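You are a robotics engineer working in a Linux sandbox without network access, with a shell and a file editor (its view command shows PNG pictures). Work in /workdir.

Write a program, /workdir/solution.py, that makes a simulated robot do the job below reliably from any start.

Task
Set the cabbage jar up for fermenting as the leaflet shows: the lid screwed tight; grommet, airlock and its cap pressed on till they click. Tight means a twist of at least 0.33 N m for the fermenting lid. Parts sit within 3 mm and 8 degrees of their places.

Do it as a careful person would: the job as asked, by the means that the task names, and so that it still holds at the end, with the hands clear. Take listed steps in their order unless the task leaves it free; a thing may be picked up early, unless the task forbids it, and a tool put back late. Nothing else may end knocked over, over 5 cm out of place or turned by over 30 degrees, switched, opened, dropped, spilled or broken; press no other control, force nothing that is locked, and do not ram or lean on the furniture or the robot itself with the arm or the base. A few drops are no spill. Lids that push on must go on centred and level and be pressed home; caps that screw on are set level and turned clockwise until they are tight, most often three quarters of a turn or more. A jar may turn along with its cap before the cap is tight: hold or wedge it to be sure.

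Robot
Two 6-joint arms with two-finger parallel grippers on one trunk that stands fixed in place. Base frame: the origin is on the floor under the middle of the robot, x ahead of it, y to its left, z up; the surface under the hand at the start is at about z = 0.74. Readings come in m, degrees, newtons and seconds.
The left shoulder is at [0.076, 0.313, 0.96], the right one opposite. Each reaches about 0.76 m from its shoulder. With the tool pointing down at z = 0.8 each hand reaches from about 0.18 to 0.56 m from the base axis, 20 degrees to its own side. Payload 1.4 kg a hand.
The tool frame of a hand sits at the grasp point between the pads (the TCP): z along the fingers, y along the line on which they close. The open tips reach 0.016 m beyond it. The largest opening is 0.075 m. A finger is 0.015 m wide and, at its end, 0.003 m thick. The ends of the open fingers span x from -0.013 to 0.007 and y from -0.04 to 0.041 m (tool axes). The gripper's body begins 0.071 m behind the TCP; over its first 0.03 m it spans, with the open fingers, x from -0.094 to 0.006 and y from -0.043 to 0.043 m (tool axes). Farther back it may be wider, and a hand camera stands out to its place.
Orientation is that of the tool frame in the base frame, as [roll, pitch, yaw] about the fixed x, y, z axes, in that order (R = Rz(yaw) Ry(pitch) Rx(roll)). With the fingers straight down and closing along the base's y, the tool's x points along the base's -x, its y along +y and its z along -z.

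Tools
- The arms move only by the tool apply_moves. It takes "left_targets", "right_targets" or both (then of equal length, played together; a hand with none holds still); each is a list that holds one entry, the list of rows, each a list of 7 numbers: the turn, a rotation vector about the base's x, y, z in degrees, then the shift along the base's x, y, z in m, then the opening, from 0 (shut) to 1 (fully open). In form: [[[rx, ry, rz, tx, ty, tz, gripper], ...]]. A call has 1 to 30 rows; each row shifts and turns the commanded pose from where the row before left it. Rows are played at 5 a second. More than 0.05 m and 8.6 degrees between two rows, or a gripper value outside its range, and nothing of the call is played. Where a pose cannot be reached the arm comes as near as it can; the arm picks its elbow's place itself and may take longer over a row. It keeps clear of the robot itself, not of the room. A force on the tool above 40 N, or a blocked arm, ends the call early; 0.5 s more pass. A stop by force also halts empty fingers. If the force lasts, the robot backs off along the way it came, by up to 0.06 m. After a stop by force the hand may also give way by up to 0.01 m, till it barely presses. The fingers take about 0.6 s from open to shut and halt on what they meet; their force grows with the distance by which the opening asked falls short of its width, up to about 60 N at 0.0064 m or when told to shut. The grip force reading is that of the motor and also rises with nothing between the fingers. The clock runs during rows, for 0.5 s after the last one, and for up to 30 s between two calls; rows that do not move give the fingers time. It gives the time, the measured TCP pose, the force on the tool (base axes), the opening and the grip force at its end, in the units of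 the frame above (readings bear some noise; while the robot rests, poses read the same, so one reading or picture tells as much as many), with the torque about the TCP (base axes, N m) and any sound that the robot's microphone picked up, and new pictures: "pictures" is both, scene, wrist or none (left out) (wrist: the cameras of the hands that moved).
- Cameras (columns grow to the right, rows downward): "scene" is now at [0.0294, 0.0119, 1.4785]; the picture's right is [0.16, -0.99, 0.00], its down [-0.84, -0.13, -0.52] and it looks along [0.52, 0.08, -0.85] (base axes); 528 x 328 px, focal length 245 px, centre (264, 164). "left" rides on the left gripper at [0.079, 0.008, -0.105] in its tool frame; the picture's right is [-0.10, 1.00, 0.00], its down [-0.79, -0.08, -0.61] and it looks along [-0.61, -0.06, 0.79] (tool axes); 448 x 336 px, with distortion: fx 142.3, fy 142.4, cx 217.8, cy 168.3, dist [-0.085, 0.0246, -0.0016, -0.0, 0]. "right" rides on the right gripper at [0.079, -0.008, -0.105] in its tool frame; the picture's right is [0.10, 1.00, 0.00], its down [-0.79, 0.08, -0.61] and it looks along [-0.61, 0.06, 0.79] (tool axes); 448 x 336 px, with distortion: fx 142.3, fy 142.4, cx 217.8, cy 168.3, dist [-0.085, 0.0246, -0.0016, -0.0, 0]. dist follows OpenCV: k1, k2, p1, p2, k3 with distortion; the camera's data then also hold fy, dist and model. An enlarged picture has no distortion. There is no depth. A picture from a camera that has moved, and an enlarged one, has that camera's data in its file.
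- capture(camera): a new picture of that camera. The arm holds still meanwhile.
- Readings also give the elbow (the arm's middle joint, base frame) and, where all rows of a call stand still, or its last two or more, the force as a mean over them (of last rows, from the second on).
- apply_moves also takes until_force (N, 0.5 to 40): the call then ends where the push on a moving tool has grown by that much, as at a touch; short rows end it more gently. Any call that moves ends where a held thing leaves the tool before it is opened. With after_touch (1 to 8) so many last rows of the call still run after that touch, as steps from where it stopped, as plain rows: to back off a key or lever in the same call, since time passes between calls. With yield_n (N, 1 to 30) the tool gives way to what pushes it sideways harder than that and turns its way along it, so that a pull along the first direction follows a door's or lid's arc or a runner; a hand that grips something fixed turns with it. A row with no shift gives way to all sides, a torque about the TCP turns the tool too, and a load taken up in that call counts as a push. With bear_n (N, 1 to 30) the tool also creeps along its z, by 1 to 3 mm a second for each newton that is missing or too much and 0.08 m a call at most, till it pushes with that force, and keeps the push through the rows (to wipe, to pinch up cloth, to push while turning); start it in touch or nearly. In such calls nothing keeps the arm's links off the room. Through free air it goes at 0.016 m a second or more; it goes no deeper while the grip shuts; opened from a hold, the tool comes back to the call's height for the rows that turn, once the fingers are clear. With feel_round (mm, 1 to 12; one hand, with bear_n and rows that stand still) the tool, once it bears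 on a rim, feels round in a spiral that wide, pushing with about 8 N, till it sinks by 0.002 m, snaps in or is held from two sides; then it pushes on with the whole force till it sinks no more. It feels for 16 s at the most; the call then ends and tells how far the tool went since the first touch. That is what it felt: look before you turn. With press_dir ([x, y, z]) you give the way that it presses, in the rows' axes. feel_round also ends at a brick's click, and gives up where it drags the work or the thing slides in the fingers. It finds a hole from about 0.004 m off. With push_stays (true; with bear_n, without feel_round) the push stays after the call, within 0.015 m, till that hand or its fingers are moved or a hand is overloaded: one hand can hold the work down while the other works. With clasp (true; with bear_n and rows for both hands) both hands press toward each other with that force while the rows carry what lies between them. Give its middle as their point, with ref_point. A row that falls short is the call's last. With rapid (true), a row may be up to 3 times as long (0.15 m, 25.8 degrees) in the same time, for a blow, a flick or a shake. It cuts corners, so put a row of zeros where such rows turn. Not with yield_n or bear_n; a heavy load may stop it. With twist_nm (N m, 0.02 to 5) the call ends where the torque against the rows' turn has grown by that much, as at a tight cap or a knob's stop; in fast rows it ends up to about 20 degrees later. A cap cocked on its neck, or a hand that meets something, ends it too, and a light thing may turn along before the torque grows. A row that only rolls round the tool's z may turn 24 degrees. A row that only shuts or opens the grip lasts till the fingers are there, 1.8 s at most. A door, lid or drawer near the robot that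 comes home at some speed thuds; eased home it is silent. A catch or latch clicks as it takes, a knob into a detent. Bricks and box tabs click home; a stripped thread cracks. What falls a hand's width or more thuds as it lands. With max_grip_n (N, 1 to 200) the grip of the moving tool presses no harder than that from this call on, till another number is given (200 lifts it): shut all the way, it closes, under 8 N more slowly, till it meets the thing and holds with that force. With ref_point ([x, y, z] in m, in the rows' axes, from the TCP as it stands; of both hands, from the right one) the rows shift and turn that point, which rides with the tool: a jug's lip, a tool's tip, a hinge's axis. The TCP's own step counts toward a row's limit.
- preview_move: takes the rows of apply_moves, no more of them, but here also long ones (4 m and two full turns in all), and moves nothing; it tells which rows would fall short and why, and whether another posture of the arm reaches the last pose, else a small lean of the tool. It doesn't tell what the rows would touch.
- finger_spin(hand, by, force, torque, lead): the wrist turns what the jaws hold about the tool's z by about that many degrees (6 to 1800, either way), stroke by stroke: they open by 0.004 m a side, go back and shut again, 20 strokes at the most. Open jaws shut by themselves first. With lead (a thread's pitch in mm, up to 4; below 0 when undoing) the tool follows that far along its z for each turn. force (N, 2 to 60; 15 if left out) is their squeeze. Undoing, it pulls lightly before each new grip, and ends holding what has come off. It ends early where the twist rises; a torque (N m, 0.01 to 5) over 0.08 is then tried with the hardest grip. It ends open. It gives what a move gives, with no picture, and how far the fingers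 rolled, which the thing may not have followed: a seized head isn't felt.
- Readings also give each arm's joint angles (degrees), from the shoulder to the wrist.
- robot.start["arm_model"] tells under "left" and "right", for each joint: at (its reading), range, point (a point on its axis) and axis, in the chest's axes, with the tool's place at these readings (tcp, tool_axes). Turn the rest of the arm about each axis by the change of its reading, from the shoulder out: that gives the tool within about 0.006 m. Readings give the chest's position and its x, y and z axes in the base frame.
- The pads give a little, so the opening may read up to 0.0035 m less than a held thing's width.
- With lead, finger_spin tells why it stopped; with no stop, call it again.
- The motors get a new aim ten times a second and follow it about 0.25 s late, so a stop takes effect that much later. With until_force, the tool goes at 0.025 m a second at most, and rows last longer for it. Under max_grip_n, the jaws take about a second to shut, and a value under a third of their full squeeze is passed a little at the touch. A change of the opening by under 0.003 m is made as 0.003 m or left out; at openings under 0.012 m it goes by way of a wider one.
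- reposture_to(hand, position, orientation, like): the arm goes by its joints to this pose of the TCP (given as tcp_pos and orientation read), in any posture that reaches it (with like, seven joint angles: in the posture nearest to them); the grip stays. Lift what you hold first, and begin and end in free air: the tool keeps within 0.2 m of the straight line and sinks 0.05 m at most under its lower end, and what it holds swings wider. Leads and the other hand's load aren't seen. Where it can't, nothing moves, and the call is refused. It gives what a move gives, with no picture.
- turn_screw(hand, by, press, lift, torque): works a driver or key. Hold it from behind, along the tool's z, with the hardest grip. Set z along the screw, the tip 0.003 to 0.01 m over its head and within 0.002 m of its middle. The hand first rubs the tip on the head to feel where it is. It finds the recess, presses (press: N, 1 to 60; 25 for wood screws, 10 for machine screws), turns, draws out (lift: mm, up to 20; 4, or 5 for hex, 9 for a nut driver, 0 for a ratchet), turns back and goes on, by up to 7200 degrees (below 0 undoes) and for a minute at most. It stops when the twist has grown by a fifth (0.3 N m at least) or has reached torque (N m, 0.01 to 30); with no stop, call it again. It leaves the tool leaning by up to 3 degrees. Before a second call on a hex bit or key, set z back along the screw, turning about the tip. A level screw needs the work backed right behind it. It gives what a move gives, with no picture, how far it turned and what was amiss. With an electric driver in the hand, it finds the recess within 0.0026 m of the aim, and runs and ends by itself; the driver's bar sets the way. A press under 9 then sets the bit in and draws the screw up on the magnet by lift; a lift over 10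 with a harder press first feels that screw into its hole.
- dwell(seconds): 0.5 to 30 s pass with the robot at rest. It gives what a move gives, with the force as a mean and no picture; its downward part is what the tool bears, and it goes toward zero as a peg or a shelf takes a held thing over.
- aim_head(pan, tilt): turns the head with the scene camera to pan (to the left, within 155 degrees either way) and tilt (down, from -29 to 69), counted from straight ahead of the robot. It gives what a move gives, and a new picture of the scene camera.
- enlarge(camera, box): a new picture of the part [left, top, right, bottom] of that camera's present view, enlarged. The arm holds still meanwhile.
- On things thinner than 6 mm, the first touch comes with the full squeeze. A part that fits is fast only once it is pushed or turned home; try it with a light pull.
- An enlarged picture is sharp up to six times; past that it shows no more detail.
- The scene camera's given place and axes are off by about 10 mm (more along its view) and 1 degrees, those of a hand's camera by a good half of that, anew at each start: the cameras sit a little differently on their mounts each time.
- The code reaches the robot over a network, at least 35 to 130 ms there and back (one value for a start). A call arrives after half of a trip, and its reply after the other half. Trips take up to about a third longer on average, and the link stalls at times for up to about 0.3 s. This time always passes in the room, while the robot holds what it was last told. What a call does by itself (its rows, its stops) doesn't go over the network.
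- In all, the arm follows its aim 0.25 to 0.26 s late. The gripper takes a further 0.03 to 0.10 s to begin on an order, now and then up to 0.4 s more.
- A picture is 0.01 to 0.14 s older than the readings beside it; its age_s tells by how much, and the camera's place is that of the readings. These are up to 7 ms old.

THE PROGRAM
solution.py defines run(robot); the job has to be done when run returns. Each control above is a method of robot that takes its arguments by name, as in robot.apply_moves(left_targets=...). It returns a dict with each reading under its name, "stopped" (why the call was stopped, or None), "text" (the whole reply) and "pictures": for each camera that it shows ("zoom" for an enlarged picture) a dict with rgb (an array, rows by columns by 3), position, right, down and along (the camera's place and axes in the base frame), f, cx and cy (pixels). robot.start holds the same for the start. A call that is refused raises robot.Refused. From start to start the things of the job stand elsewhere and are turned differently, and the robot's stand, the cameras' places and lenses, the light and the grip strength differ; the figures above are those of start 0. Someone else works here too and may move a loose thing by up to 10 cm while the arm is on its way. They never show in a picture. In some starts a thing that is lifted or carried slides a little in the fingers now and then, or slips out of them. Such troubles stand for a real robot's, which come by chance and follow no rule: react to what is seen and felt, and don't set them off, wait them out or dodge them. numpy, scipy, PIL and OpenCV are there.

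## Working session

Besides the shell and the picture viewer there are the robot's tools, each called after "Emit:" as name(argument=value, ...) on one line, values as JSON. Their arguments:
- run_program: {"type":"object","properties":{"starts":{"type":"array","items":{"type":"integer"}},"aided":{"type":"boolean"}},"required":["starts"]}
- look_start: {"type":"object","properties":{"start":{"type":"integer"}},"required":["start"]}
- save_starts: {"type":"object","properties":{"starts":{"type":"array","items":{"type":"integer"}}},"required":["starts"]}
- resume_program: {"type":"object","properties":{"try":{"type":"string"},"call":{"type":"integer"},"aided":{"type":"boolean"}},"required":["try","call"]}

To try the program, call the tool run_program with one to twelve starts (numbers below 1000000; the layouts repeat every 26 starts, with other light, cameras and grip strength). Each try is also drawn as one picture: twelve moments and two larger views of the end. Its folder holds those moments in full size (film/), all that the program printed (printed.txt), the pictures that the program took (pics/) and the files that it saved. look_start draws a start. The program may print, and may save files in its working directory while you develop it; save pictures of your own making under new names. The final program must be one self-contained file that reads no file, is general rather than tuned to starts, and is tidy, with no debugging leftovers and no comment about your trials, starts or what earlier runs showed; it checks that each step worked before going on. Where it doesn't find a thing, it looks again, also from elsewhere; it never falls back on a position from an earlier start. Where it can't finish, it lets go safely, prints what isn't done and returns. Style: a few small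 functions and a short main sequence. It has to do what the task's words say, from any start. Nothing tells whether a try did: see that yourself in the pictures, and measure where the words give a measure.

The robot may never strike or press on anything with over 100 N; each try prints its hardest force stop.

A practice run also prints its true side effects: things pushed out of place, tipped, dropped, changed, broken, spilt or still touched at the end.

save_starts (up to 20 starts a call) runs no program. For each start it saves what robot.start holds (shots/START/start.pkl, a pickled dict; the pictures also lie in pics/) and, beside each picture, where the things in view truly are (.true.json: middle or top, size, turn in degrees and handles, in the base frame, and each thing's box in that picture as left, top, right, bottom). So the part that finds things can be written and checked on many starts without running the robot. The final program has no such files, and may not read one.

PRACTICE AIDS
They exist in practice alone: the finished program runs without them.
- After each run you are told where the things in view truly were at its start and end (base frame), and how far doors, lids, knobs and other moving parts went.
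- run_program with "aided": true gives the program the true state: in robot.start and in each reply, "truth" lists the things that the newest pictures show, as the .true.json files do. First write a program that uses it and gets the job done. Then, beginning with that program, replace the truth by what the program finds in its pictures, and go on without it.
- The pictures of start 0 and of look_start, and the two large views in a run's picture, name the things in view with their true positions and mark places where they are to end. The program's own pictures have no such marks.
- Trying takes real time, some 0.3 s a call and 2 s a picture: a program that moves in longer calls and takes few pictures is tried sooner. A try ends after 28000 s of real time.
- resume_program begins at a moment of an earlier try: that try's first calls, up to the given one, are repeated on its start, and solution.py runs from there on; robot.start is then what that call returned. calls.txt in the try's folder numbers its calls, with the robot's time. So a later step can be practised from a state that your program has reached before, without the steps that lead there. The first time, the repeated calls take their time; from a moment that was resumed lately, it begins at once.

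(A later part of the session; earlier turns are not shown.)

```bash
cd /workdir; ls; wc -l geo.py parts.py vis.py arm.py bench.py plan.py job.py hooks.py; cat lg.sh; cat mk.sh
```

```text
arm.py
arm0.py
bak036
bench.py
dev.py
dims.py
e1.py
e2.py
e3.py
e4.py
e5.py
e6.py
e7.py
e8.py
e9.py
exp
geo.py
hooks.py
job.py
kin.py
lagv.py
lg.sh
lib.py
mk.sh
off.py
parts.py
pics
pl.py
plan.py
runs
sheet.py
shots
show.py
sol_036.py
solution.py
st.sh
start0
state.py
sub.py
t1.py
t10.py
t11.py
t12.py
t13.py
t14.py
t15.py
t16.py
t17.py
t18.py
t19.py
t2.py
t20.py
t21.py
t22.py
t23.py
t24.py
t25.py
t26.py
t27.py
t28.py
t29.py
t3.py
t30.py
t31.py
t32.py
t33.py
t34.py
t35.py
t36.py
t37.py
t38.py
t39.py
t4.py
t40.py
t41.py
t42.py
t5.py
t6.py
t7.py
t8.py
t9.py
vis.py
vis0.py
  152 geo.py
  100 parts.py
  222 vis.py
  253 arm.py
  215 bench.py
  126 plan.py
  499 job.py
  148 hooks.py
 1715 total
#!/bin/bash
# lg.sh RUN FROM TO [exclude regex]
awk -F'[][ ]' -v a=$2 -v b=$3 '$2>=a && $2<=b' runs/$1/log.txt | grep -v -E "stops so far: [0-9]+, the hardest at [0-9]+ N$|SAVED${4:+|$4}" | sed -E 's/ [0-9]+s\]/]/; s/  +/ /g; s/airlock |press |sealing //g' | cut -c1-${W:-150}
#!/bin/bash
python - "$@" <<'END'
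import re,sys
parts=[re.sub(r'(?m)^from (geo|parts|vis|arm|bench|plan|job) import.*\n','',open(f).read()).strip('\n') for f in 'geo.py parts.py vis.py arm.py bench.py plan.py job.py'.split()+sys.argv[1:]]
open('/workdir/solution.py','w').write('\n\n\n'.join(parts)+'\n')
END
```

```bash
cd /workdir; cat job.py
```

```text
from geo import *
from parts import *
from vis import *
from arm import *
from bench import *
from plan import *

# ---------------------------------------------------------------- looking

SLIDES = np.array([(2, 2, 2, 4, 5, 4), (5, 2, 5, 5, 15, 5)]) * np.repeat([MM, DEG], 3)  # of a thing in the fingers


def park(bench, arm):
    T = pose((0.25, 0.42 * arm.sense, 0.87), UP * 25 * DEG * arm.sense) @ DOWN
    if norm(twist(arm.tool(), T)[:3]) > 0.04:
        travel(bench, arm, T)


def reach(bench, arm, T, gap):
    """Brings an open hand to a pose, with the other out of its way."""
    park(bench, bench.arms[arm is bench.arms[0]])
    arm.reset()
    arm.opening = gap
    travel(bench, arm, T)


def fingertip(view, tip, knuckle):
    """The pixel of a finger's very end, which stands out dark before the table."""
    pixel = view.pixels(tip)
    way, corner = unit(pixel - view.pixels(knuckle)), np.maximum(pixel.astype(int) - 45, 0)
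    patch = view.rgb[corner[1]:corner[1] + 90, corner[0]:corner[0] + 90] @ np.float32([1, 0, -0.5])
    patch = cv2.resize(cv2.GaussianBlur(patch, (0, 0), 0.8), None, fx=4, fy=4).clip(0, 255).astype(np.uint8)
    _, labels = cv2.connectedComponents(cv2.threshold(patch, 0, 1, cv2.THRESH_BINARY_INV | cv2.THRESH_OTSU)[1])
    finger = np.argwhere(labels == np.bincount(labels[-1], labels[-1] > 0).argmax())[:, ::-1] / 4 - 0.375 + corner
    return finger[finger @ way > (finger @ way).max() - 3].mean(0) + 1.5 * way


def calibrate(bench, arm):
    """Finds where a hand's camera sits from the fingertips that it sees, and how the table looks to it."""
    A, b = [], []
    for gap in (0.03, FULL_GAP):
        arm.fingers(gap)
        view = bench.look(arm, arm.tool()[:3, 3], 0.1)
        arm.wood, view.camera = np.median(chroma(view.rgb)[:80], (0, 1))[:2] * 0.89, arm.mount
        for side in (-1, 1):
            tip = np.array([5 * MM, side * (arm.gap / 2 + 1.1 * MM), TIP])
            ray = view.ray(fingertip(view, tip, tip + np.array([0, 2 * side, -10]) * MM))
            A.append(np.eye(3) - np.outer(ray, ray))
            b.append(A[-1] @ (tip - arm.mount[:3, 3]))
    shift, residue = np.linalg.lstsq(np.vstack(A), np.hstack(b), rcond=None)[:2]
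    if residue[0] < (2 * MM) ** 2:
        arm.mount = pose(shift) @ arm.mount


def spot_things(bench, eye, points, size):
    """Looks at points of the table for the jar and the loose things; gives those that it finds."""
    views = [bench.look(eye, np.r_[point, BOARD], size) for point in points]
    found = [JAR] if eye is bench.head and bench.find(eye, views, JAR) else []
    for view in views if JAR.pose is not None else []:
        view.hide(view.silhouette(JAR.shape, JAR.pose))
        for thing in THINGS[1:]:
            if thing.base.home:
                view.hide(view.silhouette(thing.shape, seat_pose(thing, thing.seat)))
    return found + [thing for thing in THINGS[eye is bench.head:] if not thing.home and bench.find(eye, views, thing)]


def survey(bench):
    """Looks over the table with the head's camera."""
    for arm in bench.arms:
        park(bench, arm)
    bench.map_fittings()
    return spot_things(bench, bench.head, [(x, y) for x in (0.5, 0.28) for y in (0.33, 0.06, -0.21)], 0.33)


def look_down(bench, point, axis=UP, distance=0.07):
    """Brings the hand that has the best view along an axis over a point."""
    holds = LEANS[:6] @ pose(UP * -distance)
    arm, T = best_pose(bench, pose(point), holds, FULL_GAP, 0,
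                       lambda arm, T: 12 - 12 * abs(unit((T @ arm.mount)[..., :3, 3] - point) @ axis))
    reach(bench, arm, T, FULL_GAP)
    return arm


def scour(bench, thing):
    """Looks over the table for a thing with the hands' cameras."""
    for x, y in ((0.47, 0.27), (0.5, 0.06), (0.47, -0.15), (0.28, -0.2), (0.28, 0.2)):
        arm = look_down(bench, np.array([x, y, BOARD]), distance=0.16)
        if thing in spot_things(bench, arm, np.array([x, y]) + block((-0.07, 0.07), (-0.08, 0.08), 0)[:, :2], 0.2):
            return True


def float_is_reversed(view):
    """Whether the end of the float that a view shows belies its pose: the shut end is evenly lit, the hollow one is not."""
    shut, across = (inv(FLOAT.pose) @ view.camera)[2, 3] > 0, np.linspace(-5.5, 5.5, 8) * MM
    face = view.pixels(moved(FLOAT.pose, block(across, across, FLOAT.shape.height * shut)))
    return shut == (sample(view.colours[..., 2], face[None]).std() > 0.15)


def turn_float(bench, arm, view, like):
    """Takes the float, whose outline says little of that, to be turned like a pose; tells whether the view agrees."""
    T = pose(middle_of(FLOAT) - moved(like, FLOAT.shape.middle[None])[0]) @ like
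    bench.believe(FLOAT, T, spread(5 * MM, 5 * MM, 5 * DEG))
    return bench.track(arm, view, FLOAT)


def inspect(bench, thing):
    """Looks at a thing from close by, and at what it sits on; tells whether it is there."""
    middle = middle_of(thing) + UP * 0.06 * (thing is JAR)
    end_on = thing is FLOAT or tilt_of(thing.pose) < 30 * DEG
    arm = look_down(bench, middle, thing.pose[:3, 2] if end_on else unit(UP + thing.pose[:3, 2] * 0.4))
    view = bench.look(arm, middle, 0.11 + 0.6 * thing.shape.height)
    if not bench.find(arm, [view], thing):
        return False
    if thing is FLOAT and tilt_of(FLOAT.pose) > 45 * DEG and float_is_reversed(view):
        turn_float(bench, arm, view, FLOAT.shape.flipped(FLOAT.pose))
    if on_jar(thing):
        view.hide(view.silhouette(thing.shape, thing.pose))
        bench.loosen(JAR, spread(3 * MM, 0, 0))
        for mark in MARKS[thing]:
            bench.track(arm, view, mark)
    return True


def locate(bench, thing):
    """Finds a thing: where it was put, on the table, on the jar, or else by looking all over."""
    if on_jar(thing) and inspect(bench, thing):
        return
    if on_jar(thing):
        thing.pose = None
    if thing in survey(bench) and inspect(bench, thing):
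        return
    if JAR.home:
        bench.believe(thing, seat_pose(thing, thing.rest), spread(4 * MM, 4 * MM, 6 * DEG))
        if inspect(bench, thing):
            return
    thing.pose = None
    if not (scour(bench, thing) and inspect(bench, thing)):
        raise Lost(f"the {thing.name} is nowhere to be seen")


def watch(bench, arm, thing):
    """Looks at a thing that lies before the fingers."""
    before = thing.pose
    view = bench.look(arm, middle_of(thing) + UP * 0.04 * (thing is JAR), 0.1 + 0.5 * thing.shape.height)
    seen = bench.find(arm, [view], thing)
    if thing is FLOAT and tilt_of(before) > 45 * DEG and norm(thing.pose[:3, 2] - before[:3, 2]) > 0.15:
        seen = turn_float(bench, arm, view, before)
    if not seen or norm(thing.pose[:3, 2] - before[:3, 2]) > 0.3 or norm(twist(before, thing.pose)[:3]) > 0.025:
        raise Setback(f"the {thing.name} is not where it was")


def sight(bench, arm, marks=()):
    """Looks at how a thing sits in the fingers, and at the marks below it; gives the marks that it finds."""
    thing, T = arm.held, arm.held_pose()
    view = bench.look(arm, T[:3, 3] - UP * 0.015 if marks else moved(T, thing.shape.middle[None])[0], 0.14)
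    A = lever(T[:3, 3] - arm.tool()[:3, 3]) @ np.kron(np.eye(2), arm.tool()[:3, :3])
    found = max((fit(view, thing, T, A @ np.diag(slide ** 2) @ A.T) for slide in SLIDES), key=lambda found: found.evidence)
    if found.quality < FAINT_FIT or arm.gap < arm.grip_gap - 4 * MM:
        raise Setback(f"the {thing.name} has slipped")
    arm.in_hand = inv(arm.tool()) @ found.pose
    view.hide(view.silhouette(thing.shape, found.pose))
    return [mark for mark in marks if bench.track(arm, view, mark)]


# ---------------------------------------------------------------- picking and placing

NUDGES = (0, 0), (0, 0), (-2, 0), (2, 0), (0, -2), (0, 2)  # of the aim at a seat, in mm along and across the line of sight


def approach(bench, arm, thing, T, gap):
    """Brings the fingers to tool pose T at a thing, homing in on it by sight."""
    def aim():
        return spun_like(thing.pose, start) @ inv(start) @ T

    start = thing.pose
    reach(bench, arm, raised(T, HOVER), max(gap, 0.055))
    watch(bench, arm, thing)
    arm.opening = gap
    arm.line(raised(aim(), 18 * MM))
    watch(bench, arm, thing)
    arm.line(aim(), 0.006)
    arm.settle(aim(), 1 * MM)


def grasp(bench, arm, thing, grip, T):
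    approach(bench, arm, thing, T, grip.gap)
    arm.fingers(grip.shut * MM, grip.squeeze)
    if not (grip.shut or grip.width) - 6 < arm.gap / MM < grip.width + 2.5:
        raise Setback(f"the fingers missed the {thing.name}")
    arm.held, arm.in_hand, arm.grip_gap = thing, inv(arm.tool()) @ thing.pose, arm.gap
    arm.in_hand[1, 3] -= moved(arm.in_hand, UP[None] * grip.height * MM)[0, 1] + grip.aside * MM


def let_go(bench, arm):
    """Opens the fingers a little and draws them up and away."""
    thing, T = arm.held, arm.held_pose()
    if thing is JAR:
        bench.stand_jar(T, 5 * MM)
    else:
        bench.believe(thing, T, spread(3 * MM, 3 * MM, 4 * DEG))
    arm.held = None
    arm.reset()
    arm.fingers(min(FULL_GAP, arm.gap + 9 * MM))
    arm.rise(HOVER)


def holding_at(arm, where):
    """The tool pose that has the held thing at a pose, spun as it is now."""
    return spun_like(where, arm.held_pose()) @ inv(arm.in_hand)


def carry(bench, arm, places, rise):
    """Carries the held thing to rise above the handiest of some poses, and gives that pose."""
    rated = [rate(bench, arm, {arm.held: None}, where, inv(arm.in_hand)[None], arm.gap + 6 * MM, rise) for where in places]
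    _, T, where = handiest([(costs, arm, poses, where) for (costs, poses), where in zip(rated, places)], rise)
    travel(bench, arm, raised(T, rise))
    return where


def set_down(bench, arm, places):
    where = carry(bench, arm, places, 30 * MM)
    arm.line(holding_at(arm, where), 0.006, push=0.5)
    arm.line(holding_at(arm, raised(where, -3 * MM)), push=arm.held.weight + 2, rest=2)
    let_go(bench, arm)


def bring_to_jar(bench, arm):
    """Carries the held thing to well over its seat, following the jar if that stands elsewhere."""
    thing = arm.held
    for _ in range(3):
        carry(bench, arm, [seat_pose(thing, thing.release)], (thing.entry - thing.release + 30) * MM)
        bench.loosen(JAR, spread(3 * MM, 0, 0))
        if sight(bench, arm, MARKS[thing]):
            return
        view = bench.look(arm, seat_pose(thing, thing.seat - 25)[:3, 3], 0.3)
        view.hide(view.silhouette(thing.shape, arm.held_pose()))
        bench.seek(arm, view, MARKS[thing][0])
    raise Setback("the jar is not where it was")


def line_up(bench, arm, nudge):
    """Brings the held thing, by sight, to just over its seat."""
    hold_over_seat(arm, arm.held.entry - 2, 14, 2 * MM)
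    for tolerance in (1 * MM, 0.5 * MM):
        sight(bench, arm, MARKS[arm.held])
        hold_over_seat(arm, arm.held.entry - 2, 7, tolerance, nudge)


def height_of(arm):
    """How many mm the foot of the held thing is over that of its base."""
    return (inv(arm.held.base.pose) @ arm.held_pose())[2, 3] / MM


def hold_over_seat(arm, height, drop, tolerance, nudge=(0, 0)):
    """Holds a thing so that lowering it by drop will bring it onto its seat's axis at a height, both in mm."""
    seat = seat_pose(arm.held, height)
    away = unit((seat - arm.camera())[:3, 3] * (1, 1, 0))
    seat[:3, 3] += ((arm.held.parallax + nudge[0]) * away + nudge[1] * np.cross(UP, away)) * MM
    q, _ = arm.joints(holding_at(arm, seat), arm.q)
    T = arm.tool(arm.hinged(q, -drop * MM))
    if abs(twist(arm.tool(), T)[2]) > 3 * MM:
        arm.line(T, 0.006)
    arm.settle(T, tolerance, arm.in_hand[:3, 3])


def enters(bench, arm, nudge):
    """One try at starting the held thing into or onto its base; a plug that catches on the rim feels round for the hole."""
    thing = arm.held
    started = max(thing.release, thing.entry - (10 if thing in LOOSE_FITS else 15))
    caught = (thing.entry + started) / 2 + 1
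    line_up(bench, arm, nudge)
    arm.lower((height_of(arm) - started) * MM)
    if height_of(arm) > caught and thing in (GROMMET, BODY):
        arm.bear(4, feel_round=5)
    return height_of(arm) < caught


def insert(bench, arm):
    """Starts the held thing into or onto its base, aiming a little differently each time that it catches."""
    thing = arm.held
    if not any(enters(bench, arm, nudge) for nudge in NUDGES):
        raise Setback(f"the {thing.name} catches on its way in")
    if thing in LOOSE_FITS:
        hold_over_seat(arm, thing.release, 6, 2 * MM)
        view = bench.look(arm, arm.held_pose()[:3, 3], 0.16)
        view.hide(view.silhouette(thing.shape, arm.held_pose()))
        for mark in MARKS[thing]:
            bench.track(arm, view, mark)
    else:
        sight(bench, arm)
        if tilt_of(arm.held_pose()) > 11 * DEG:
            raise Setback(f"the {thing.name} goes in askew")


def put_on_seat(bench, arm):
    thing = arm.held
    if thing in LOOSE_FITS:
        hold_over_seat(arm, thing.release, 0 if thing is FLOAT else 4, 0.5 * MM)
    if thing is not FLOAT:
        arm.lower((height_of(arm) - thing.release + 1) * MM)
    if height_of(arm) > thing.release + 7:
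        raise Setback(f"the {thing.name} does not go in")
    let_go(bench, arm)
    bench.believe(thing, seat_pose(thing, thing.rest), spread(3 * MM, 1 * MM, 2 * DEG))


def place(bench, thing):
    """Takes a thing to its seat, or to a spare spot if it has to be taken another way."""
    arm, T, grip, spare = route(bench, thing)
    grasp(bench, arm, thing, grip, T)
    if thing in LOOSE_FITS and off_seat(thing, thing.pose) < 12:
        return put_on_seat(bench, arm)
    arm.rise(HOVER + 15 * MM * on_jar(thing))
    if thing is JAR:
        return set_down(bench, arm, [pose(WORK_SPOT)])
    sight(bench, arm)
    if spare is not None:
        bench.mishaps.append(T)
        return set_down(bench, arm, [spare])
    bring_to_jar(bench, arm)
    insert(bench, arm)
    put_on_seat(bench, arm)


def hover_over_top(bench, thing, gap):
    """Brings the fingertips of one hand to just over a thing's top."""
    holds = pose(UP * (thing.shape.height + 3 * MM)) @ LEANS[:5] @ pose(UP * -TIP)
    arm, T = best_pose(bench, thing.pose, holds, gap, HOVER, lambda arm, T: TILTS[:5] / (15 * DEG))
    approach(bench, arm, thing, T, gap)
    return arm


def centre_float(bench):
    """Slides the float, which is out of the fingers' grasp in the airlock, to the middle with their tips."""
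    arm = hover_over_top(bench, FLOAT, 0)
    T, seat = raised(arm.tool(), -5 * MM), seat_pose(FLOAT, FLOAT.seat)
    arm.line(T, 0.002, push=1, rest=1)
    arm.drag((seat - FLOAT.pose)[:3, 3] * (1, 1, 0))
    arm.reset()
    arm.rise(HOVER)
    bench.believe(FLOAT, seat, spread(3 * MM, 1 * MM, 2 * DEG))


def off_seat(thing, T, tilt=0):
    """How many mm a thing at pose T is from its seat's axis; infinite unless it sits level and at the right height."""
    x, y, z = (inv(seat_pose(thing, 0)) @ T)[:3, 3] / MM
    return np.hypot(x, y) if thing.seat - 8 < z < thing.rest + 4 and tilt_of(T) < max(tilt, 1.7 * MM / thing.shape.radius) else np.inf


# ---------------------------------------------------------------- fastening

TIGHT = 0.65
STROKE = 100 * DEG


def grip_lid(bench, roll):
    """Grips the lid from straight above, with the wrist rolled about so far."""
    arm, T = best_pose(bench, pose(LID.pose[:3, 3]), holds_for(LID.grip)[:1], LID.grip.gap, HOVER,
                       lambda arm, T: 20 * abs(arm.sense * arm.joints(T)[0][..., 5] - roll))
    grasp(bench, arm, LID, LID.grip, T)
    return arm


def turn_lid(arm, start, angles, press, **options):
    """Turns the held lid clockwise through angles, counted from tool pose start, and bears on it."""
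    axis = pose((start @ arm.in_hand)[:3, 3])
    path = arm.joints(axis @ pose(turn=np.outer(angles, -UP)) @ inv(axis) @ start, arm.q)[0]
    arm.follow(path, push=press, **options)


def run_down(arm):
    """One stroke of the wrist; tells whether the lid met its stop."""
    start = arm.tool()
    turn_lid(arm, start, [0], 12, rest=2)
    try:
        turn_lid(arm, start, np.linspace(0, STROKE, 21)[1:], 12, twist_nm=0.3)
    except Setback as stop:
        if "torque" in str(stop):
            return True
        raise
    return False


def tighten(arm):
    """Twists the lid in short steps, pressing the jar onto the table; tells whether it took the twist."""
    arm.fingers(0, 60)
    start = arm.tool()
    turn_lid(arm, start, [0], 28, rest=2)
    for _ in range(6):
        turn_lid(arm, start, [7 * DEG - twist(start, arm.tool())[5]], 28, rest=2)
        if arm.reply[arm.side + "_wrist_torque"][2] > TIGHT:
            return True
    return False


def screw_down(bench):
    """Screws the lid on, stroke by stroke, till it takes the twist that is asked, with some to spare."""
    at_stop = False
    for _ in range(16):
        arm = grip_lid(bench, 15 * DEG if at_stop else STROKE / 2)
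        tight, at_stop = (tighten(arm), False) if at_stop else (False, run_down(arm))
        let_go(bench, arm)
        bench.stand_jar(LID.pose, 5 * MM)
        if tight:
            return
    raise Setback("the lid does not get tight")


def press_home(bench, thing):
    """Presses a thing down till it clicks: a solid top with the fingertips, the airlock body in a firm grip."""
    if thing is BODY:
        arm, T = best_pose(bench, BODY.pose, holds_for(BODY.grip)[:5], BODY.grip.gap, HOVER, lambda arm, T: TILTS[:5] / (15 * DEG))
        grasp(bench, arm, BODY, BODY.grip, T)
        arm.fingers(0, 60)
    else:
        arm = hover_over_top(bench, thing, 15 * MM)
    T = raised(arm.tool(), (thing.seat - thing.rest - 4) * MM)
    for force in range(2, 70, 9):
        if not bench.clicked and arm.reply[arm.side + "_contact_force"][2] < 32:
            arm.line(T, 0.003, push=force, rest=2)
    if arm.held:
        let_go(bench, arm)
    else:
        arm.rise(HOVER)
    if not bench.clicked:
        raise Setback(f"the {thing.name} does not click")


def fasten(bench, thing):
    if thing is LID:
        screw_down(bench)
    elif thing in (GROMMET, BODY, CAP) and not bench.clicked:
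        press_home(bench, thing)


# ---------------------------------------------------------------- the job

def free_hand(bench, arm):
    """Leaves what a hand holds on its seat or on free table, and lifts the hand clear."""
    thing = arm.held
    if thing and arm.gap < arm.grip_gap - 4 * MM:
        arm.held = thing.pose = None
    elif thing and off_seat(thing, arm.held_pose(), 11 * DEG) < 20:
        return let_go(bench, arm)
    elif thing:
        arm.rise(HOVER)
        with suppress(Setback):
            sight(bench, arm)
        with suppress(Setback):
            return set_down(bench, arm, spare_poses(bench, arm, thing) + [JAR.pose] * (thing is JAR))
        return set_down(bench, arm, spare_poses(bench, arm, thing, SPINS @ DOWN @ arm.in_hand))
    arm.fingers(min(FULL_GAP, arm.gap + 8 * MM))
    if bench.crowding(arm.tool(), hand_points(arm.gap), 20 * MM, {}) > 0:
        arm.rise(HOVER)


def assemble(bench, thing):
    """Gets one thing home, trying afresh after a setback; tells whether it worked."""
    bench.heard.clear()
    bench.mishaps.clear()
    misses = 0
    for attempt in range(16):
        try:
            for arm in bench.arms:
                free_hand(bench, arm)
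            locate(bench, thing)
            if off_seat(thing, thing.pose) < thing.leeway + min(attempt / 10, 1.2):
                fasten(bench, thing)
                thing.home = True
                restack()
                return True
            if thing is FLOAT and off_seat(thing, thing.pose) < 12:
                centre_float(bench)
            else:
                place(bench, thing)
        except (Setback, bench.robot.Refused, LinAlgError, cv2.error) as setback:
            print(f"{thing.name}: {setback}")
            bench.mishaps += [arm.tool() for arm in bench.arms]
            if (misses := misses + isinstance(setback, Lost)) > 1:
                break
    return False


def withdraw(bench):
    """Empties both hands and takes them out of the way."""
    for step in (free_hand, park):
        for arm in bench.arms:
            with suppress(Setback, bench.robot.Refused):
                step(bench, arm)


def run(robot):
    bench = Bench(robot)
    withdraw(bench)
    for arm in bench.arms:
        calibrate(bench, arm)
    if not all(assemble(bench, thing) for thing in THINGS):
        print("Not done:", ", ".join(thing.name for thing in THINGS if not thing.home))
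    withdraw(bench)
```

```bash
cd /workdir; cat parts.py; cat plan.py | sed -n 6,200p
```

```text
from geo import *

# ---------------------------------------------------------------- the things of the job

@dataclass
class Grip:
    """A way to pinch a thing; lengths in mm."""
    height: float             # of the pinch, on the thing's axis
    width: float              # of the thing there
    beyond: float             # how far the fingertips reach past the pinch
    squeeze: float            # in N
    slack: float = 14         # how much wider than the thing the fingers open
    aside: float = 0          # distance of the pinch from the axis
    shut: float = 0           # opening to which the fingers close, on a soft thing

    @property
    def gap(self):
        return min(75, self.width + self.slack) * MM


@dataclass(eq=False)
class Thing:
    """A part: its look, how it is gripped, where it belongs (lengths in mm) and what is known of its pose."""
    name: str
    shape: Shape
    colour: tuple             # palest and deepest (red, blue) against the table's, tolerance, least and most brightness
    grip: Grip
    core: Shape = None        # what shows the colour, if not the whole shape
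    contrast: float = 0.018   # least slope of brightness or colour that counts as one of its edges
    parallax: float = 0       # how far beyond its seat a hand's camera sees it when it is right over it
    lies: bool = False        # whether it can rest on its side
    tilt: float = 0           # lean of the hand, in degrees, that suits the fitting best
    fussy: float = 1          # how much that lean matters
    weight: float = 0         # in N
    base: "Thing" = None      # what it goes onto
    seat: float = 0           # height of its foot over that of its base when it is home
    entry: float = 0          # that height where the two first meet
    release: float = 0        # that height where the fingers let go
    proud: float = 0          # how far it rests over its seat till it is fastened
    leeway: float = 6         # how far from the axis it may seem to be and yet count as seated
    pose: np.ndarray = None
    home: bool = False

    @property
    def rest(self):
        return self.seat + self.proud


JAR = Thing(
    "jar", Shape((0, 0), (47.5, 0), (47.5, 13), (46, 14), (46, 98), (43.7, 104.7), (39.6, 111.3), (36, 116), (31.2, 120.5), (31.2, 122.7),
                 (33.3, 123.8), (33.3, 126), (31.2, 127), (31.2, 142), (29, 142), (29, 119), (44.3, 103), (44.3, 100), (0, 100)),
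    colour=((0.1, 0.32), (0.42, 0.52), 0.17, -1.6, 0.4), core=Shape((0, 78), (44, 78), (44, 100), (0, 100)),
    grip=Grip(131, 65, 8, 60), tilt=10, weight=9, leeway=30)
DISC = Thing(
    "press disc", Shape((0, 0), (27.5, 0), (27.5, 2.9), (4.9, 2.9), (4.9, 36.5), (3.5, 39.2), (0, 39.2)),
    colour=((-0.42, 0.08), (-0.95, -0.18), 0.17, -1.5, 0.6), contrast=0.014, parallax=1.4,
    grip=Grip(33, 9.7, 6, 25), tilt=15,
    base=JAR, seat=100, entry=142, release=100, leeway=2.2)
WEIGHT = Thing(
    "weight", Shape((5.4, 0), (24.5, 0), (25.3, 1), (25.3, 14), (23.6, 16.2), (12.8, 16.2), (12.8, 31.3), (11.4, 33), (5.4, 33)),
    colour=((-0.135, 0.11), (-0.1, 0.04), 0.055, -1, 0.7), contrast=0.014, parallax=0.3,
    grip=Grip(28, 25.6, 5, 35, slack=10), tilt=15, weight=0.8,
    base=JAR, seat=103, entry=139, release=103, leeway=1.3)
RING = Thing(
    "sealing ring", Shape((25.8, 0), (27.7, 0), (28.2, 4.9), (32.45, 4.9), (32.45, 7.3), (25.8, 7.3)),
    colour=((0.43, 0.06), (0.7, -0.13), 0.14, -1.3, 0.6), contrast=0.03, parallax=1,
    grip=Grip(6, 6.6, 4.5, 10, aside=29.1), tilt=10,
    base=JAR, seat=137.2, entry=142, release=137.2, leeway=2.7)
LID = Thing(
    "lid", Shape((34, 0), (37.35, 0), (37.35, 18), (20, 18.5), (20, 35.3), (9.3, 35.3), (9.3, 15), (34, 15)),
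    colour=((-0.25, 0.28), (-0.2, 0.22), 0.1, -1.3, 0), contrast=0.013, parallax=2,
    grip=Grip(28, 40, 5, 28), tilt=5, weight=0.5,
    base=JAR, seat=128.3, entry=144.4, release=135, proud=6.7, leeway=20)
GROMMET = Thing(
    "grommet", Shape((4.5, 0), (7.3, 0), (8.8, 2.6), (8.8, 9.8), (12.2, 9.8), (13.7, 11.4), (13.7, 20.2), (12.3, 21.9), (6, 21.9),
                     (4.5, 20.3)),
    colour=((-0.2, 0.26), (-0.1, 0.15), 0.15, -3, -0.6), parallax=-0.6, lies=True,
    grip=Grip(17, 26.4, 5, 60, shut=22.5), fussy=0.5,
    base=LID, seat=25.7, entry=35.3, release=27.5, proud=1.5)
BODY = Thing(
    "airlock body", Shape((0, 0), (3.3, 0), (4.4, 1.6), (4.4, 18.1), (8, 18.1), (8, 20.9), (18.1, 27.3), (18.1, 84), (16.5, 84),
                          (16.5, 31), (0, 31)),
    colour=((-0.34, 0.33), (-0.6, 0.55), 0.09, -0.6, 2), core=Shape((0, 24), (18, 27), (18, 84), (0, 84)), parallax=1.3, lies=True,
    grip=Grip(55, 36, 9, 20), tilt=55, fussy=0.5,
    base=GROMMET, seat=3.8, entry=22, release=5.5, proud=1.7, leeway=20)
FLOAT = Thing(
    "airlock float", Shape((10.4, 0), (12.15, 0), (12.15, 36), (0, 36), (0, 33.5), (10.4, 33.5)),
    colour=((-0.06, -0.45), (0.03, -1.6), 0.25, -1.5, 0.8), contrast=0.06, parallax=1, lies=True,
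    grip=Grip(31, 24, 4, 10), tilt=10, fussy=2,
    base=BODY, seat=43, entry=84, release=60, leeway=1.6)
CAP = Thing(
    "airlock cap", Shape((18.5, 0), (20.4, 0), (20.4, 15.8), (0, 15.8), (0, 13), (18.5, 13)),
    colour=((0.35, 0.19), (1.15, 0.08), 0.15, -1.6, 0.5), contrast=0.03, parallax=-0.4,
    grip=Grip(9.5, 41, 5, 15), fussy=0.5,
    base=BODY, seat=72, entry=84, release=76, proud=3)
BY_STEM = Grip(6, 8.8, 8, 40)
THINGS = [JAR, DISC, WEIGHT, RING, LID, GROMMET, BODY, FLOAT, CAP]
LOOSE_FITS = DISC, WEIGHT, FLOAT
MARKS = {DISC: [JAR], WEIGHT: [JAR], RING: [JAR], LID: [JAR, RING],  # what each thing is lined up by
         GROMMET: [LID], BODY: [LID, GROMMET], FLOAT: [LID, BODY], CAP: [LID, BODY]}

# ---------------------------------------------------------------- planning

SPINS = pose(turn=np.outer(np.arange(24) * 15 * DEG, UP))
TILTS = np.array([0, 8, 16, 24, 32, 40, 50, 60, 75, 90, 105, 120, 135, -10, -20, -30, -45, -60, -75, -90, -105, -120]) * DEG
LEANS = pose(turn=np.outer(-TILTS, (0, 1, 0))) @ DOWN
HOVER = 45 * MM
HANDY, HOPELESS = 10, 25
SWERVES = np.array([(1, 0, 0, 0, 0, 0), (0, 1, 0, -1, 0, 0), (0, 0, 1, -1, 0, 0)])


def holds_for(grip):
    """Tool poses in a thing's frame, one for each of TILTS; a positive tilt lowers the camera."""
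    return pose(np.array([0, grip.aside, grip.height]) * MM) @ LEANS @ pose(UP * (grip.beyond * MM - TIP))


def rate(bench, arm, supposed, where, holds, gap, rise):
    """Costs and tool poses, by spin and hold, for having the hand at a thing in a pose and rise above it."""
    T = where @ SPINS[:, None] @ holds
    cost = np.full(T.shape[:2], 1e3)
    good = T[..., 2, 2] < 0.3
    q, margin = arm.joints(T[good])
    margin = np.minimum(margin, arm.joints(raised(T[good], rise), q)[1])
    good[good], q, margin = margin > 0, q[margin > 0], margin[margin > 0]
    if good.any():
        hand = hand_points(gap)
        cost[good] = bench.crowding(T[good], hand, 9 * MM, supposed) + bench.crowding(raised(T[good], 20 * MM), hand, 6 * MM, supposed)
        wrist = norm(moved(T[good], np.array([[-0.044, 0, -0.24]]))[:, 0, :2] - arm.pivots[0, :2], axis=1)
        cost[good] += np.exp(-margin / (6 * DEG)) + 0.2 * q[:, 5] ** 2 + (q[:, 4] - np.pi / 2) ** 2 + 0.15 * norm(q - arm.q, axis=1)
        cost[good] += np.maximum(0.16 - wrist, 0) / 0.015 + np.maximum(q[:, :3] / DEG - (62, 90, 135), 0) @ (1, 1, 0.2)
        for mishap in bench.mishaps:
            cost[good] += 1.5 * np.exp(-norm(twist(mishap, T[good]) / np.repeat([0.1, 30 * DEG], 3), axis=1) ** 2)
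    return cost, T


def handiest(options, rise, limit=HOPELESS):
    """From options (costs, arm, tool poses, ...), the arm, pose and so on that cost least and are not barred."""
    singles = [(cost, arm, T, *rest) for costs, arm, poses, *rest in options for cost, T in zip(costs[costs < limit], poses[costs < limit])]
    for _, arm, T, *rest in sorted(singles, key=lambda single: single[0]):
        if not arm.is_barred(T, rise):
            return arm, T, *rest
    raise Setback("no hand can get there")


def best_pose(bench, where, holds, gap, rise, penalty):
    """The arm and tool pose with the least cost, by rate and by penalty(arm, poses)."""
    rated = [(arm, *rate(bench, arm, {}, where, holds, gap, rise)) for arm in bench.arms]
    return handiest([(costs + penalty(arm, poses), arm, poses) for arm, costs, poses in rated], rise)


def spare_poses(bench, arm, thing, turns=None):
    """Poses in which to set a thing down on free table, turned as given or else so that it comes to rest."""
    spots = np.array([(x, arm.sense * y, TABLE + 0.02) for x in (0.3, 0.27, 0.33) for y in (0.18, 0.24, 0.3)])
    room = np.min(list(bench.distances(spots, {thing: None}))[1:], 0)
    spot = spots[np.minimum(room, 0.11).argmax()]
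    if turns is None:
        rocking, lying = (list(leaning(tilt * DEG, np.arange(8) * 45 * DEG)) for tilt in (14, 90))
        turns = {GROMMET: [pose()] + rocking, BODY: lying, FLOAT: [pose()] + rocking + lying}.get(thing, [pose()])
    return [thing.shape.resting(turn, spot, TABLE) for turn in turns]


def fitting_costs(bench, arm, thing, grip):
    """For each of TILTS, the cost of bringing a thing home in a grip."""
    awkward = thing.fussy * (abs(TILTS) / DEG - thing.tilt) ** 2 / 20 ** 2 + 1.5 * (TILTS < -5 * DEG)
    seat, rise = seat_pose(thing, thing.release), (thing.entry - thing.release + 25) * MM
    return awkward + rate(bench, arm, {thing: seat}, seat, holds_for(grip), (grip.width + 6) * MM, rise)[0].min(0)


def routes(bench, arm, thing, grip):
    """The grasps of one arm and grip: for going straight home and, if that is awkward, by way of spare poses."""
    pick, grasps = rate(bench, arm, {}, thing.pose, holds_for(grip), grip.gap, HOVER)
    line_of_sight = np.linspace(arm.mount[:3, 3], UP * TIP, 8)[:-2]
    pick += np.minimum(3 * bench.crowding(raised(grasps, 10 * MM), line_of_sight, 20 * MM, {thing: None}), 6)
    onward = [(fitting_costs(bench, arm, thing, grip), None)]
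    if pick.min() < HOPELESS and (pick + onward[0][0]).min() > 5 and thing is not JAR:
        spares, final = spare_poses(bench, arm, thing), fitting_costs(bench, arm, thing, thing.grip)
        down, up = (np.array([rate(bench, arm, {thing: spare}, spare, holds_for(way), way.gap, HOVER)[0].min(0) for spare in spares])
                    for way in (grip, thing.grip))
        detour = 2 + 3 * np.sin(2 * tilt_of(np.array(spares)))[:, None]
        final = np.minimum(final, (up / 2 + (up + final).min(1, keepdims=True) + detour).min(0))
        onward += zip(down / 2 + (up + final).min(1, keepdims=True) + detour, spares)
    return [(pick + cost, arm, grasps, grip, spare) for cost, spare in onward]


def route(bench, thing):
    """The arm, tool pose and grip to take a thing with, and a spare pose if it cannot go home like that."""
    options = []
    for grip in [thing.grip] + [replace(thing.grip, beyond=4, slack=8)] * (thing is not JAR) + [BY_STEM] * (thing is BODY):
        options += [option for arm in bench.arms for option in routes(bench, arm, thing, grip)]
        with suppress(Setback):
            return handiest(options, HOVER, HANDY)
    return handiest(options, HOVER)


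def travel(bench, arm, T):
    """Moves an arm through free air to a pose, round whatever is in the way."""
    goal, margin = arm.joints(T)
    if margin < -3 * DEG:
        raise Setback("a pose is out of reach")
    points = hand_points(arm.gap)
    if arm.held:
        points = np.vstack([points, moved(arm.in_hand, arm.held.shape.points)])
    share = np.linspace(0, 1, 4 + int(norm(goal - arm.q) / (7 * DEG)))[:, None]
    share = (share - 0.1 * np.sin(2 * np.pi * share)).clip(0, 1)
    direct = arm.q + share * (goal - arm.q)
    waves = np.sin(np.pi * share) ** 0.7 * np.c_[share ** 0, np.cos(np.pi * share)]
    bends, best = np.zeros((1, 2, 6)), None
    for scatter in (12, 9, 6, 4, 2, 0):
        paths = direct + waves @ bends
        crowding = bench.crowding(arm.tool(paths), points, 35 * MM, {arm.held: None})
        low, high = arm.limits[:, 0] + np.array([3, 3, 22, 3, 3, 3]) * DEG, arm.limits[:, 1] - 3 * DEG
        excess = crowding.max(1) - crowding[:, [0, -1]].max(1)
        cost = crowding.mean(1) + excess + 0.5 * norm(bends, axis=(1, 2)) ** 2 + 100 * abs(paths - paths.clip(low, high)).sum((1, 2))
        best = cost.argmin()
        if excess[best] < 0.05 or not scatter:
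            break
        bends = bends[best] + RANDOM.normal(size=(30, 2, 3)) @ SWERVES * scatter * DEG * (np.arange(30) > 0)[:, None, None]
    if excess[best] > 0.7:
        raise Setback("no free way")
    arm.follow(paths[best, 1:])
```

```bash
cd /workdir; sed -n 4,300p arm.py
```

```text
# ---------------------------------------------------------------- the arms

TIP = 16 * MM
FULL_GAP = 75 * MM
DOWN = pose(turn=(0, np.pi, 0))
FINGER = np.array([(0, -5, 5, 2.5), (4, -9, 6, 3), (8, -13, 6.5, 3.3), (14, -19, 7, 4.5), (20, -25, 7, 6.5), (27, -31, 7, 9.5),
                   (35, -39, 7, 13), (43, -47, 7, 17), (52, -65, 7, 21), (60, -90, 7, 24), (75, -94, 7, 25)]) * MM


def block(xs, ys, zs):
    return np.stack(np.meshgrid(xs, ys, zs), -1).reshape(-1, 3)


HOUSING = MM * np.vstack([block(np.linspace(-94, 6, 5), (-45, 0, 45), (-60, -100)),
                          block((-78, -44, -10), (-34, 0, 34), (-140, -185, -240)),
                          *(block(x, (-32, 0, 32), z) for x, z in ((59, -120), (79, -105), (99, -90), (114, -110), (74, -140)))])


def finger_points(gap, side):
    """Points on a finger, in the tool frame; a row of FINGER is height over the tip, back, front and thickness."""
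    return np.vstack([block(np.linspace(back, front, 2 + int((front - back) / 0.012)), side * (gap / 2 + np.r_[0, thick]), TIP - height)
                      for height, back, front, thick in FINGER])


def hand_points(gap):
    return np.vstack([finger_points(gap, -1), finger_points(gap, 1), HOUSING])


class Arm:
    """One arm. Poses are true ones: error holds what is known of its joint offsets, sag and tool mounting."""
    JOINTS = [0, 1, 3, 4, 5, 6]
    PLAY = np.array([0.35, 1.35, 1.1, 1.2, 1.15, 0.85]) * DEG
    STIFFNESS = np.array([80, 90, 90, 20, 10, 10])
    DOUBT = np.r_[np.array([1, 1.5, 1.5, 3, 2.5, 3, 0, 2, 2, 2, 0, 0]) * DEG, [1.5 * MM] * 3, [0.7 * DEG] * 3]

    def __init__(self, robot, side, heard):
        start, self.robot, self.side, self.heard = robot.start, robot, side, heard
        model = start["arm_model"][side]
        chest = pose(start["chest position"], Rotation.from_matrix(np.transpose(start["chest axes"])).as_rotvec())
        self.zero, self.limits = (np.radians(model[key])[self.JOINTS] for key in ("at", "range"))
        self.axes = unit(np.array(model["axis"])[self.JOINTS] @ chest[:3, :3].T)
        self.pivots = moved(chest, np.array(model["point"])[self.JOINTS])
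        self.screws = np.zeros((6, 4, 4))
        self.screws[:, :3, :3] = np.cross(np.eye(3), self.axes[:, None])
        self.screws[:, :3, 3] = np.cross(self.pivots, self.axes)
        self.end = chest @ pose(model["tcp"], Rotation.from_matrix(np.transpose(model["tool_axes"])).as_rotvec())
        self.error, self.play, self.opening = np.zeros(18), np.outer((-1, 1), self.PLAY), FULL_GAP
        self.held = self.in_hand = self.grip_gap = None
        self.wood, self.lens = (0, 0), start["pictures"][side]
        self.read(start)
        self.mount, self.last_look = inv(self.reading) @ camera_pose(self.lens), self.q
        self.reset()

    @property
    def sense(self):
        """1 for the left arm and -1 for the right, which is its mirror image."""
        return np.sign(self.pivots[0, 1])

    def chain(self, q):
        """Tool poses and Jacobians for joint angles, by the maker's model."""
        T, axes, pivots = np.broadcast_to(np.eye(4), q.shape[:-1] + (4, 4)), [], []
        for i, screw in enumerate(self.screws):
            axes.append(T[..., :3, :3] @ self.axes[i])
            pivots.append(T[..., :3, :3] @ self.pivots[i] + T[..., :3, 3])
            angle = (q[..., i] - self.zero[i])[..., None, None]
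            T = T @ (np.eye(4) + np.sin(angle) * screw + (1 - np.cos(angle)) * (screw @ screw))
        T, axes, pivots = T @ self.end, np.stack(axes, -1), np.stack(pivots, -1)
        return T, np.concatenate([np.cross(axes, T[..., :3, 3:] - pivots, axis=-2), axes], -2)

    def slack(self, q):
        return self.error[:6] + self.error[6:12] * self.chain(q)[1][..., 2, :]

    def tool(self, q=None):
        q = self.q if q is None else q
        return self.chain(q + self.slack(q))[0] @ pose(self.error[12:15], self.error[15:])

    def camera(self):
        return self.tool() @ self.mount

    def held_pose(self):
        return self.tool() @ self.in_hand

    def sensitivity(self, point):
        """How a point that rides with the tool shifts and turns with each entry of error."""
        T, J = self.tool(), self.chain(self.q + self.slack(self.q))[1]
        return lever(point - T[:3, 3]) @ np.c_[J, J * J[2], np.kron(np.eye(2), T[:3, :3])]

    def joints(self, T, near=None):
        """Joint readings for true tool poses, and their margin to the limits (negative: out of reach)."""
        T = T @ inv(pose(self.error[12:15], self.error[15:]))
        q = np.array(np.broadcast_to(np.array([0, 40, 95, 30, 90, 0]) * DEG if near is None else near, T.shape[:-2] + (6,)))
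        if near is None:
            away = T[..., :3, 3] - self.pivots[0]
            q[..., 0] = -self.sense * np.arctan2(away[..., 1], away[..., 0])
            q[..., 5] = self.sense * twist(self.chain(q)[0], T)[..., 5]
        weights = np.array([1, 1, 1, 0.2, 0.2, 0.2])
        for _ in range(18):
            now, J = self.chain(q)
            miss, J = twist(now, T) * weights, J * weights[:, None]
            step = solve(J.swapaxes(-1, -2) @ J + 3e-5 * np.eye(6), J.swapaxes(-1, -2) @ miss[..., None])[..., 0]
            q += step / np.maximum(1, abs(step).max(-1, keepdims=True) / 0.4)
            q[..., 2] = np.maximum(q[..., 2], 10 * DEG)
        q[..., 5] = (q[..., 5] + np.pi) % (2 * np.pi) - np.pi
        q -= self.slack(q - self.slack(q))
        margin = np.minimum(q - self.limits[:, 0] - [0, 0, 22 * DEG, 0, 0, 0], self.limits[:, 1] - q).min(-1) - 4 * DEG
        return q, np.where(norm(miss, axis=-1) < 0.3 * MM, margin, -1)

    def read(self, reply):
        """Takes the readings over; the finely read tool pose sharpens the joint angles."""
        self.reply, self.gap = reply, reply[self.side + "_width"]
        self.heard += re.findall("snap|click|pop", reply["text"].partition("heard:")[2])
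        turn = Rotation.from_euler("xyz", reply[self.side + "_orientation"], degrees=True)
        self.reading = pose(reply[self.side + "_tcp_pos"], turn.as_rotvec())
        q = np.radians(reply[self.side + "_joint angles"])[self.JOINTS]
        T, J = self.chain(q)
        weights = np.array([10, 10, 10, 1, 1, 1])
        self.q = q + np.linalg.lstsq(np.vstack([J * weights[:, None], np.eye(6)]), np.r_[twist(T, self.reading) * weights, np.zeros(6)])[0]

    def rows(self, way):
        poses = self.chain(np.array(way))[0]
        changes = twist(poses[:-1], poses[1:])
        return np.c_[changes[:, 3:] / DEG, changes[:, :3], np.full(len(changes), min(1, self.opening / FULL_GAP))].tolist()

    def is_barred(self, T, rise):
        """Whether the robot's own body is in the way of a tool pose, or nearly so, coming from rise above it."""
        over, at = self.joints(pose([(-12 * MM, 0, rise), (-12 * MM, 0, 0)]) @ T)[0]
        rows = self.rows([*np.linspace(self.command, over, 27), *np.linspace(over, at, 4)[1:]])
        return "robot's body" in self.robot.preview_move(**{self.side + "_targets": [rows]})["text"]

    def send(self, commands, step=0.035, rest=0, **options):
        """Plays joint commands as rows; gives the reason if they are stopped."""
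        way = [self.command]
        for command in commands:
            change = twist(*self.chain(np.array([way[-1], command]))[0])
            count = 1 + int(max(norm(change[:3]) / step, norm(change[3:]) / (7 * DEG), abs(command - way[-1]).max() / (7 * DEG)))
            way += list(np.linspace(way[-1], command, count + 1)[1:])
        rows, self.command = self.rows(way + way[-1:] * rest), way[-1]
        for first in range(0, len(rows), 30):
            self.read(self.robot.apply_moves(**{self.side + "_targets": [rows[first:first + 30]]}, pictures="none", **options))
            if stop := self.reply["stopped"]:
                self.reset()
                return stop

    def reset(self):
        """Commands the arm to where it stands, which ends any push."""
        self.command = self.q.copy()
        position, orientation, angles = (self.reply[self.side + key] for key in ("_tcp_pos", "_orientation", "_joint angles"))
        with suppress(self.robot.Refused):
            self.read(self.robot.reposture_to(hand=self.side, position=position, orientation=orientation, like=angles))

    def give(self, q, force):
        """How far the joints yield when the tool exerts a force."""
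        return force @ self.chain(q)[1][:3] / self.STIFFNESS

    def follow(self, path, push=0, **options):
        """Moves through joint angles, leading each joint by its play; push is a force to bear down with."""
        start, last, way, commands = self.q, self.q.copy(), np.zeros(6), []
        force, (low, high) = UP * ((self.held.weight if self.held else 0) - push), self.play
        for q in path:
            going = abs(q - last) > (0.06 + 0.03 * push) * DEG
            way[going], last[going] = np.sign(q - last)[going], q[going]
            commands.append(q + np.choose(way.astype(int) + 1, [low, (low + high) / 2, high]) + self.give(q, force))
        if stop := self.send([*np.linspace(self.command, commands[0], 4)[1:], *commands[1:]], **options):
            raise Setback(stop)
        lag = self.command - self.q - self.give(self.q, force)
        if abs(lag).max() > (12 if push else 5) * DEG:
            self.reset()
            raise Setback("the arm does not get where it is sent")
        if not push:
            self.learn_play(way * (abs(self.q - start) > 0.25 * DEG), lag)

    def learn_play(self, way, lag):
        """Learns how far each joint lags behind its command, going down and going up."""
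        for side, sign in enumerate((-1, 1)):
            miss = lag - self.play[side]
            miss *= (way == sign) | (miss * sign > 0)
            self.play[side] += 0.7 * miss
            self.play[1 - side] += 0.2 * miss
        middle, half = self.play.mean(0).clip(-2 * DEG, 2 * DEG), np.clip((self.play[1] - self.play[0]) / 2, 0.3 * self.PLAY, 2 * self.PLAY)
        self.play = np.array([middle - half, middle + half])

    def line(self, T, step=0.01, **options):
        """Moves the tool straight to a pose."""
        start = self.tool()
        change = twist(start, T)
        count = 1 + int(max(norm(change[:3]) / step, norm(change[3:]) / (5 * DEG)))
        path, margin = self.joints(np.array([nudged(start, change * (i + 1) / count) for i in range(count)]), self.q)
        if margin.min() < -3 * DEG:
            raise Setback("a pose is out of reach")
        self.follow(path, **options)

    def rise(self, height):
        """Lifts the tool by height, or as far as the arm reaches."""
        path, margin = self.joints(np.array([raised(self.tool(), h) for h in np.linspace(0, height, 6)]), self.q)
        self.follow(path[:max(1, np.cumprod(margin > -3 * DEG).sum())])

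    def hinged(self, q, drop):
        """The joint angles once the shoulder alone has lowered the tool."""
        return q - np.eye(6)[1] * drop / self.chain(q)[1][2, 1]

    def lower(self, drop):
        """Lowers the tool a short way by the shoulder alone, which keeps its line better than several joints do."""
        self.follow(np.linspace(self.q, self.hinged(self.q, max(drop, 0)), 5)[1:], push=0.5, rest=1)

    def settle(self, T, tolerance, point=np.zeros(3)):
        """Corrects, by as few joints as will do, till a point of the tool is where pose T has it."""
        carry, weights = lever(T[:3, :3] @ point), np.array([1, 1, 0.45, 0.04, 0.04, 0.01])
        for patience in np.linspace(1, 2.4, 15):
            miss, free = carry @ twist(self.tool(), T), np.ones(6, bool)
            if norm((weights * miss)[:3]) < tolerance * patience and norm(miss[3:5]) < 1.2 * DEG * patience:
                break
            for _ in range(3):
                J = weights[:, None] * (carry @ self.chain(self.q)[1]) * free
                step = solve(J.T @ J + np.diag([0.1, 0.05, 0.05, 0.01, 0.01, 0.01]) ** 2, J.T @ (weights * miss))
                free &= abs(step) > 0.08 * DEG
            if not free.any():
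                break
            self.follow([self.q + step * free])

    def drag(self, shift):
        """Shifts the tool, which bears on something, by a few mm, pulling harder till it has followed."""
        start, step = self.tool()[:3, 3], solve(self.chain(self.q)[1], np.r_[unit(shift) * 1.3 * MM, 0, 0, 0])
        for _ in range(14):
            if (self.tool()[:3, 3] - start) @ unit(shift) > norm(shift) - 0.3 * MM or self.send([self.command + step]):
                break

    def bear(self, force, rows=5, **options):
        """Bears down with a force for a while."""
        if not self.send([], rest=rows, bear_n=force, press_dir=[0, 0, -1], **options):
            self.reset()

    def fingers(self, gap, squeeze=200):
        self.opening = gap
        self.send([], rest=6, max_grip_n=squeeze)


class Head:
    """The scene camera; error holds what is known of its true place."""
    DOUBT = np.r_[[12 * MM] * 3, [1.2 * DEG] * 3]
    side = "scene"

    def __init__(self):
        self.error, self.wood, self.lens = np.zeros(6), (0, 0), None

    def camera(self):
        return nudged(camera_pose(self.lens), self.error)

    def sensitivity(self, point):
        return lever(point - self.camera()[:3, 3])
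```

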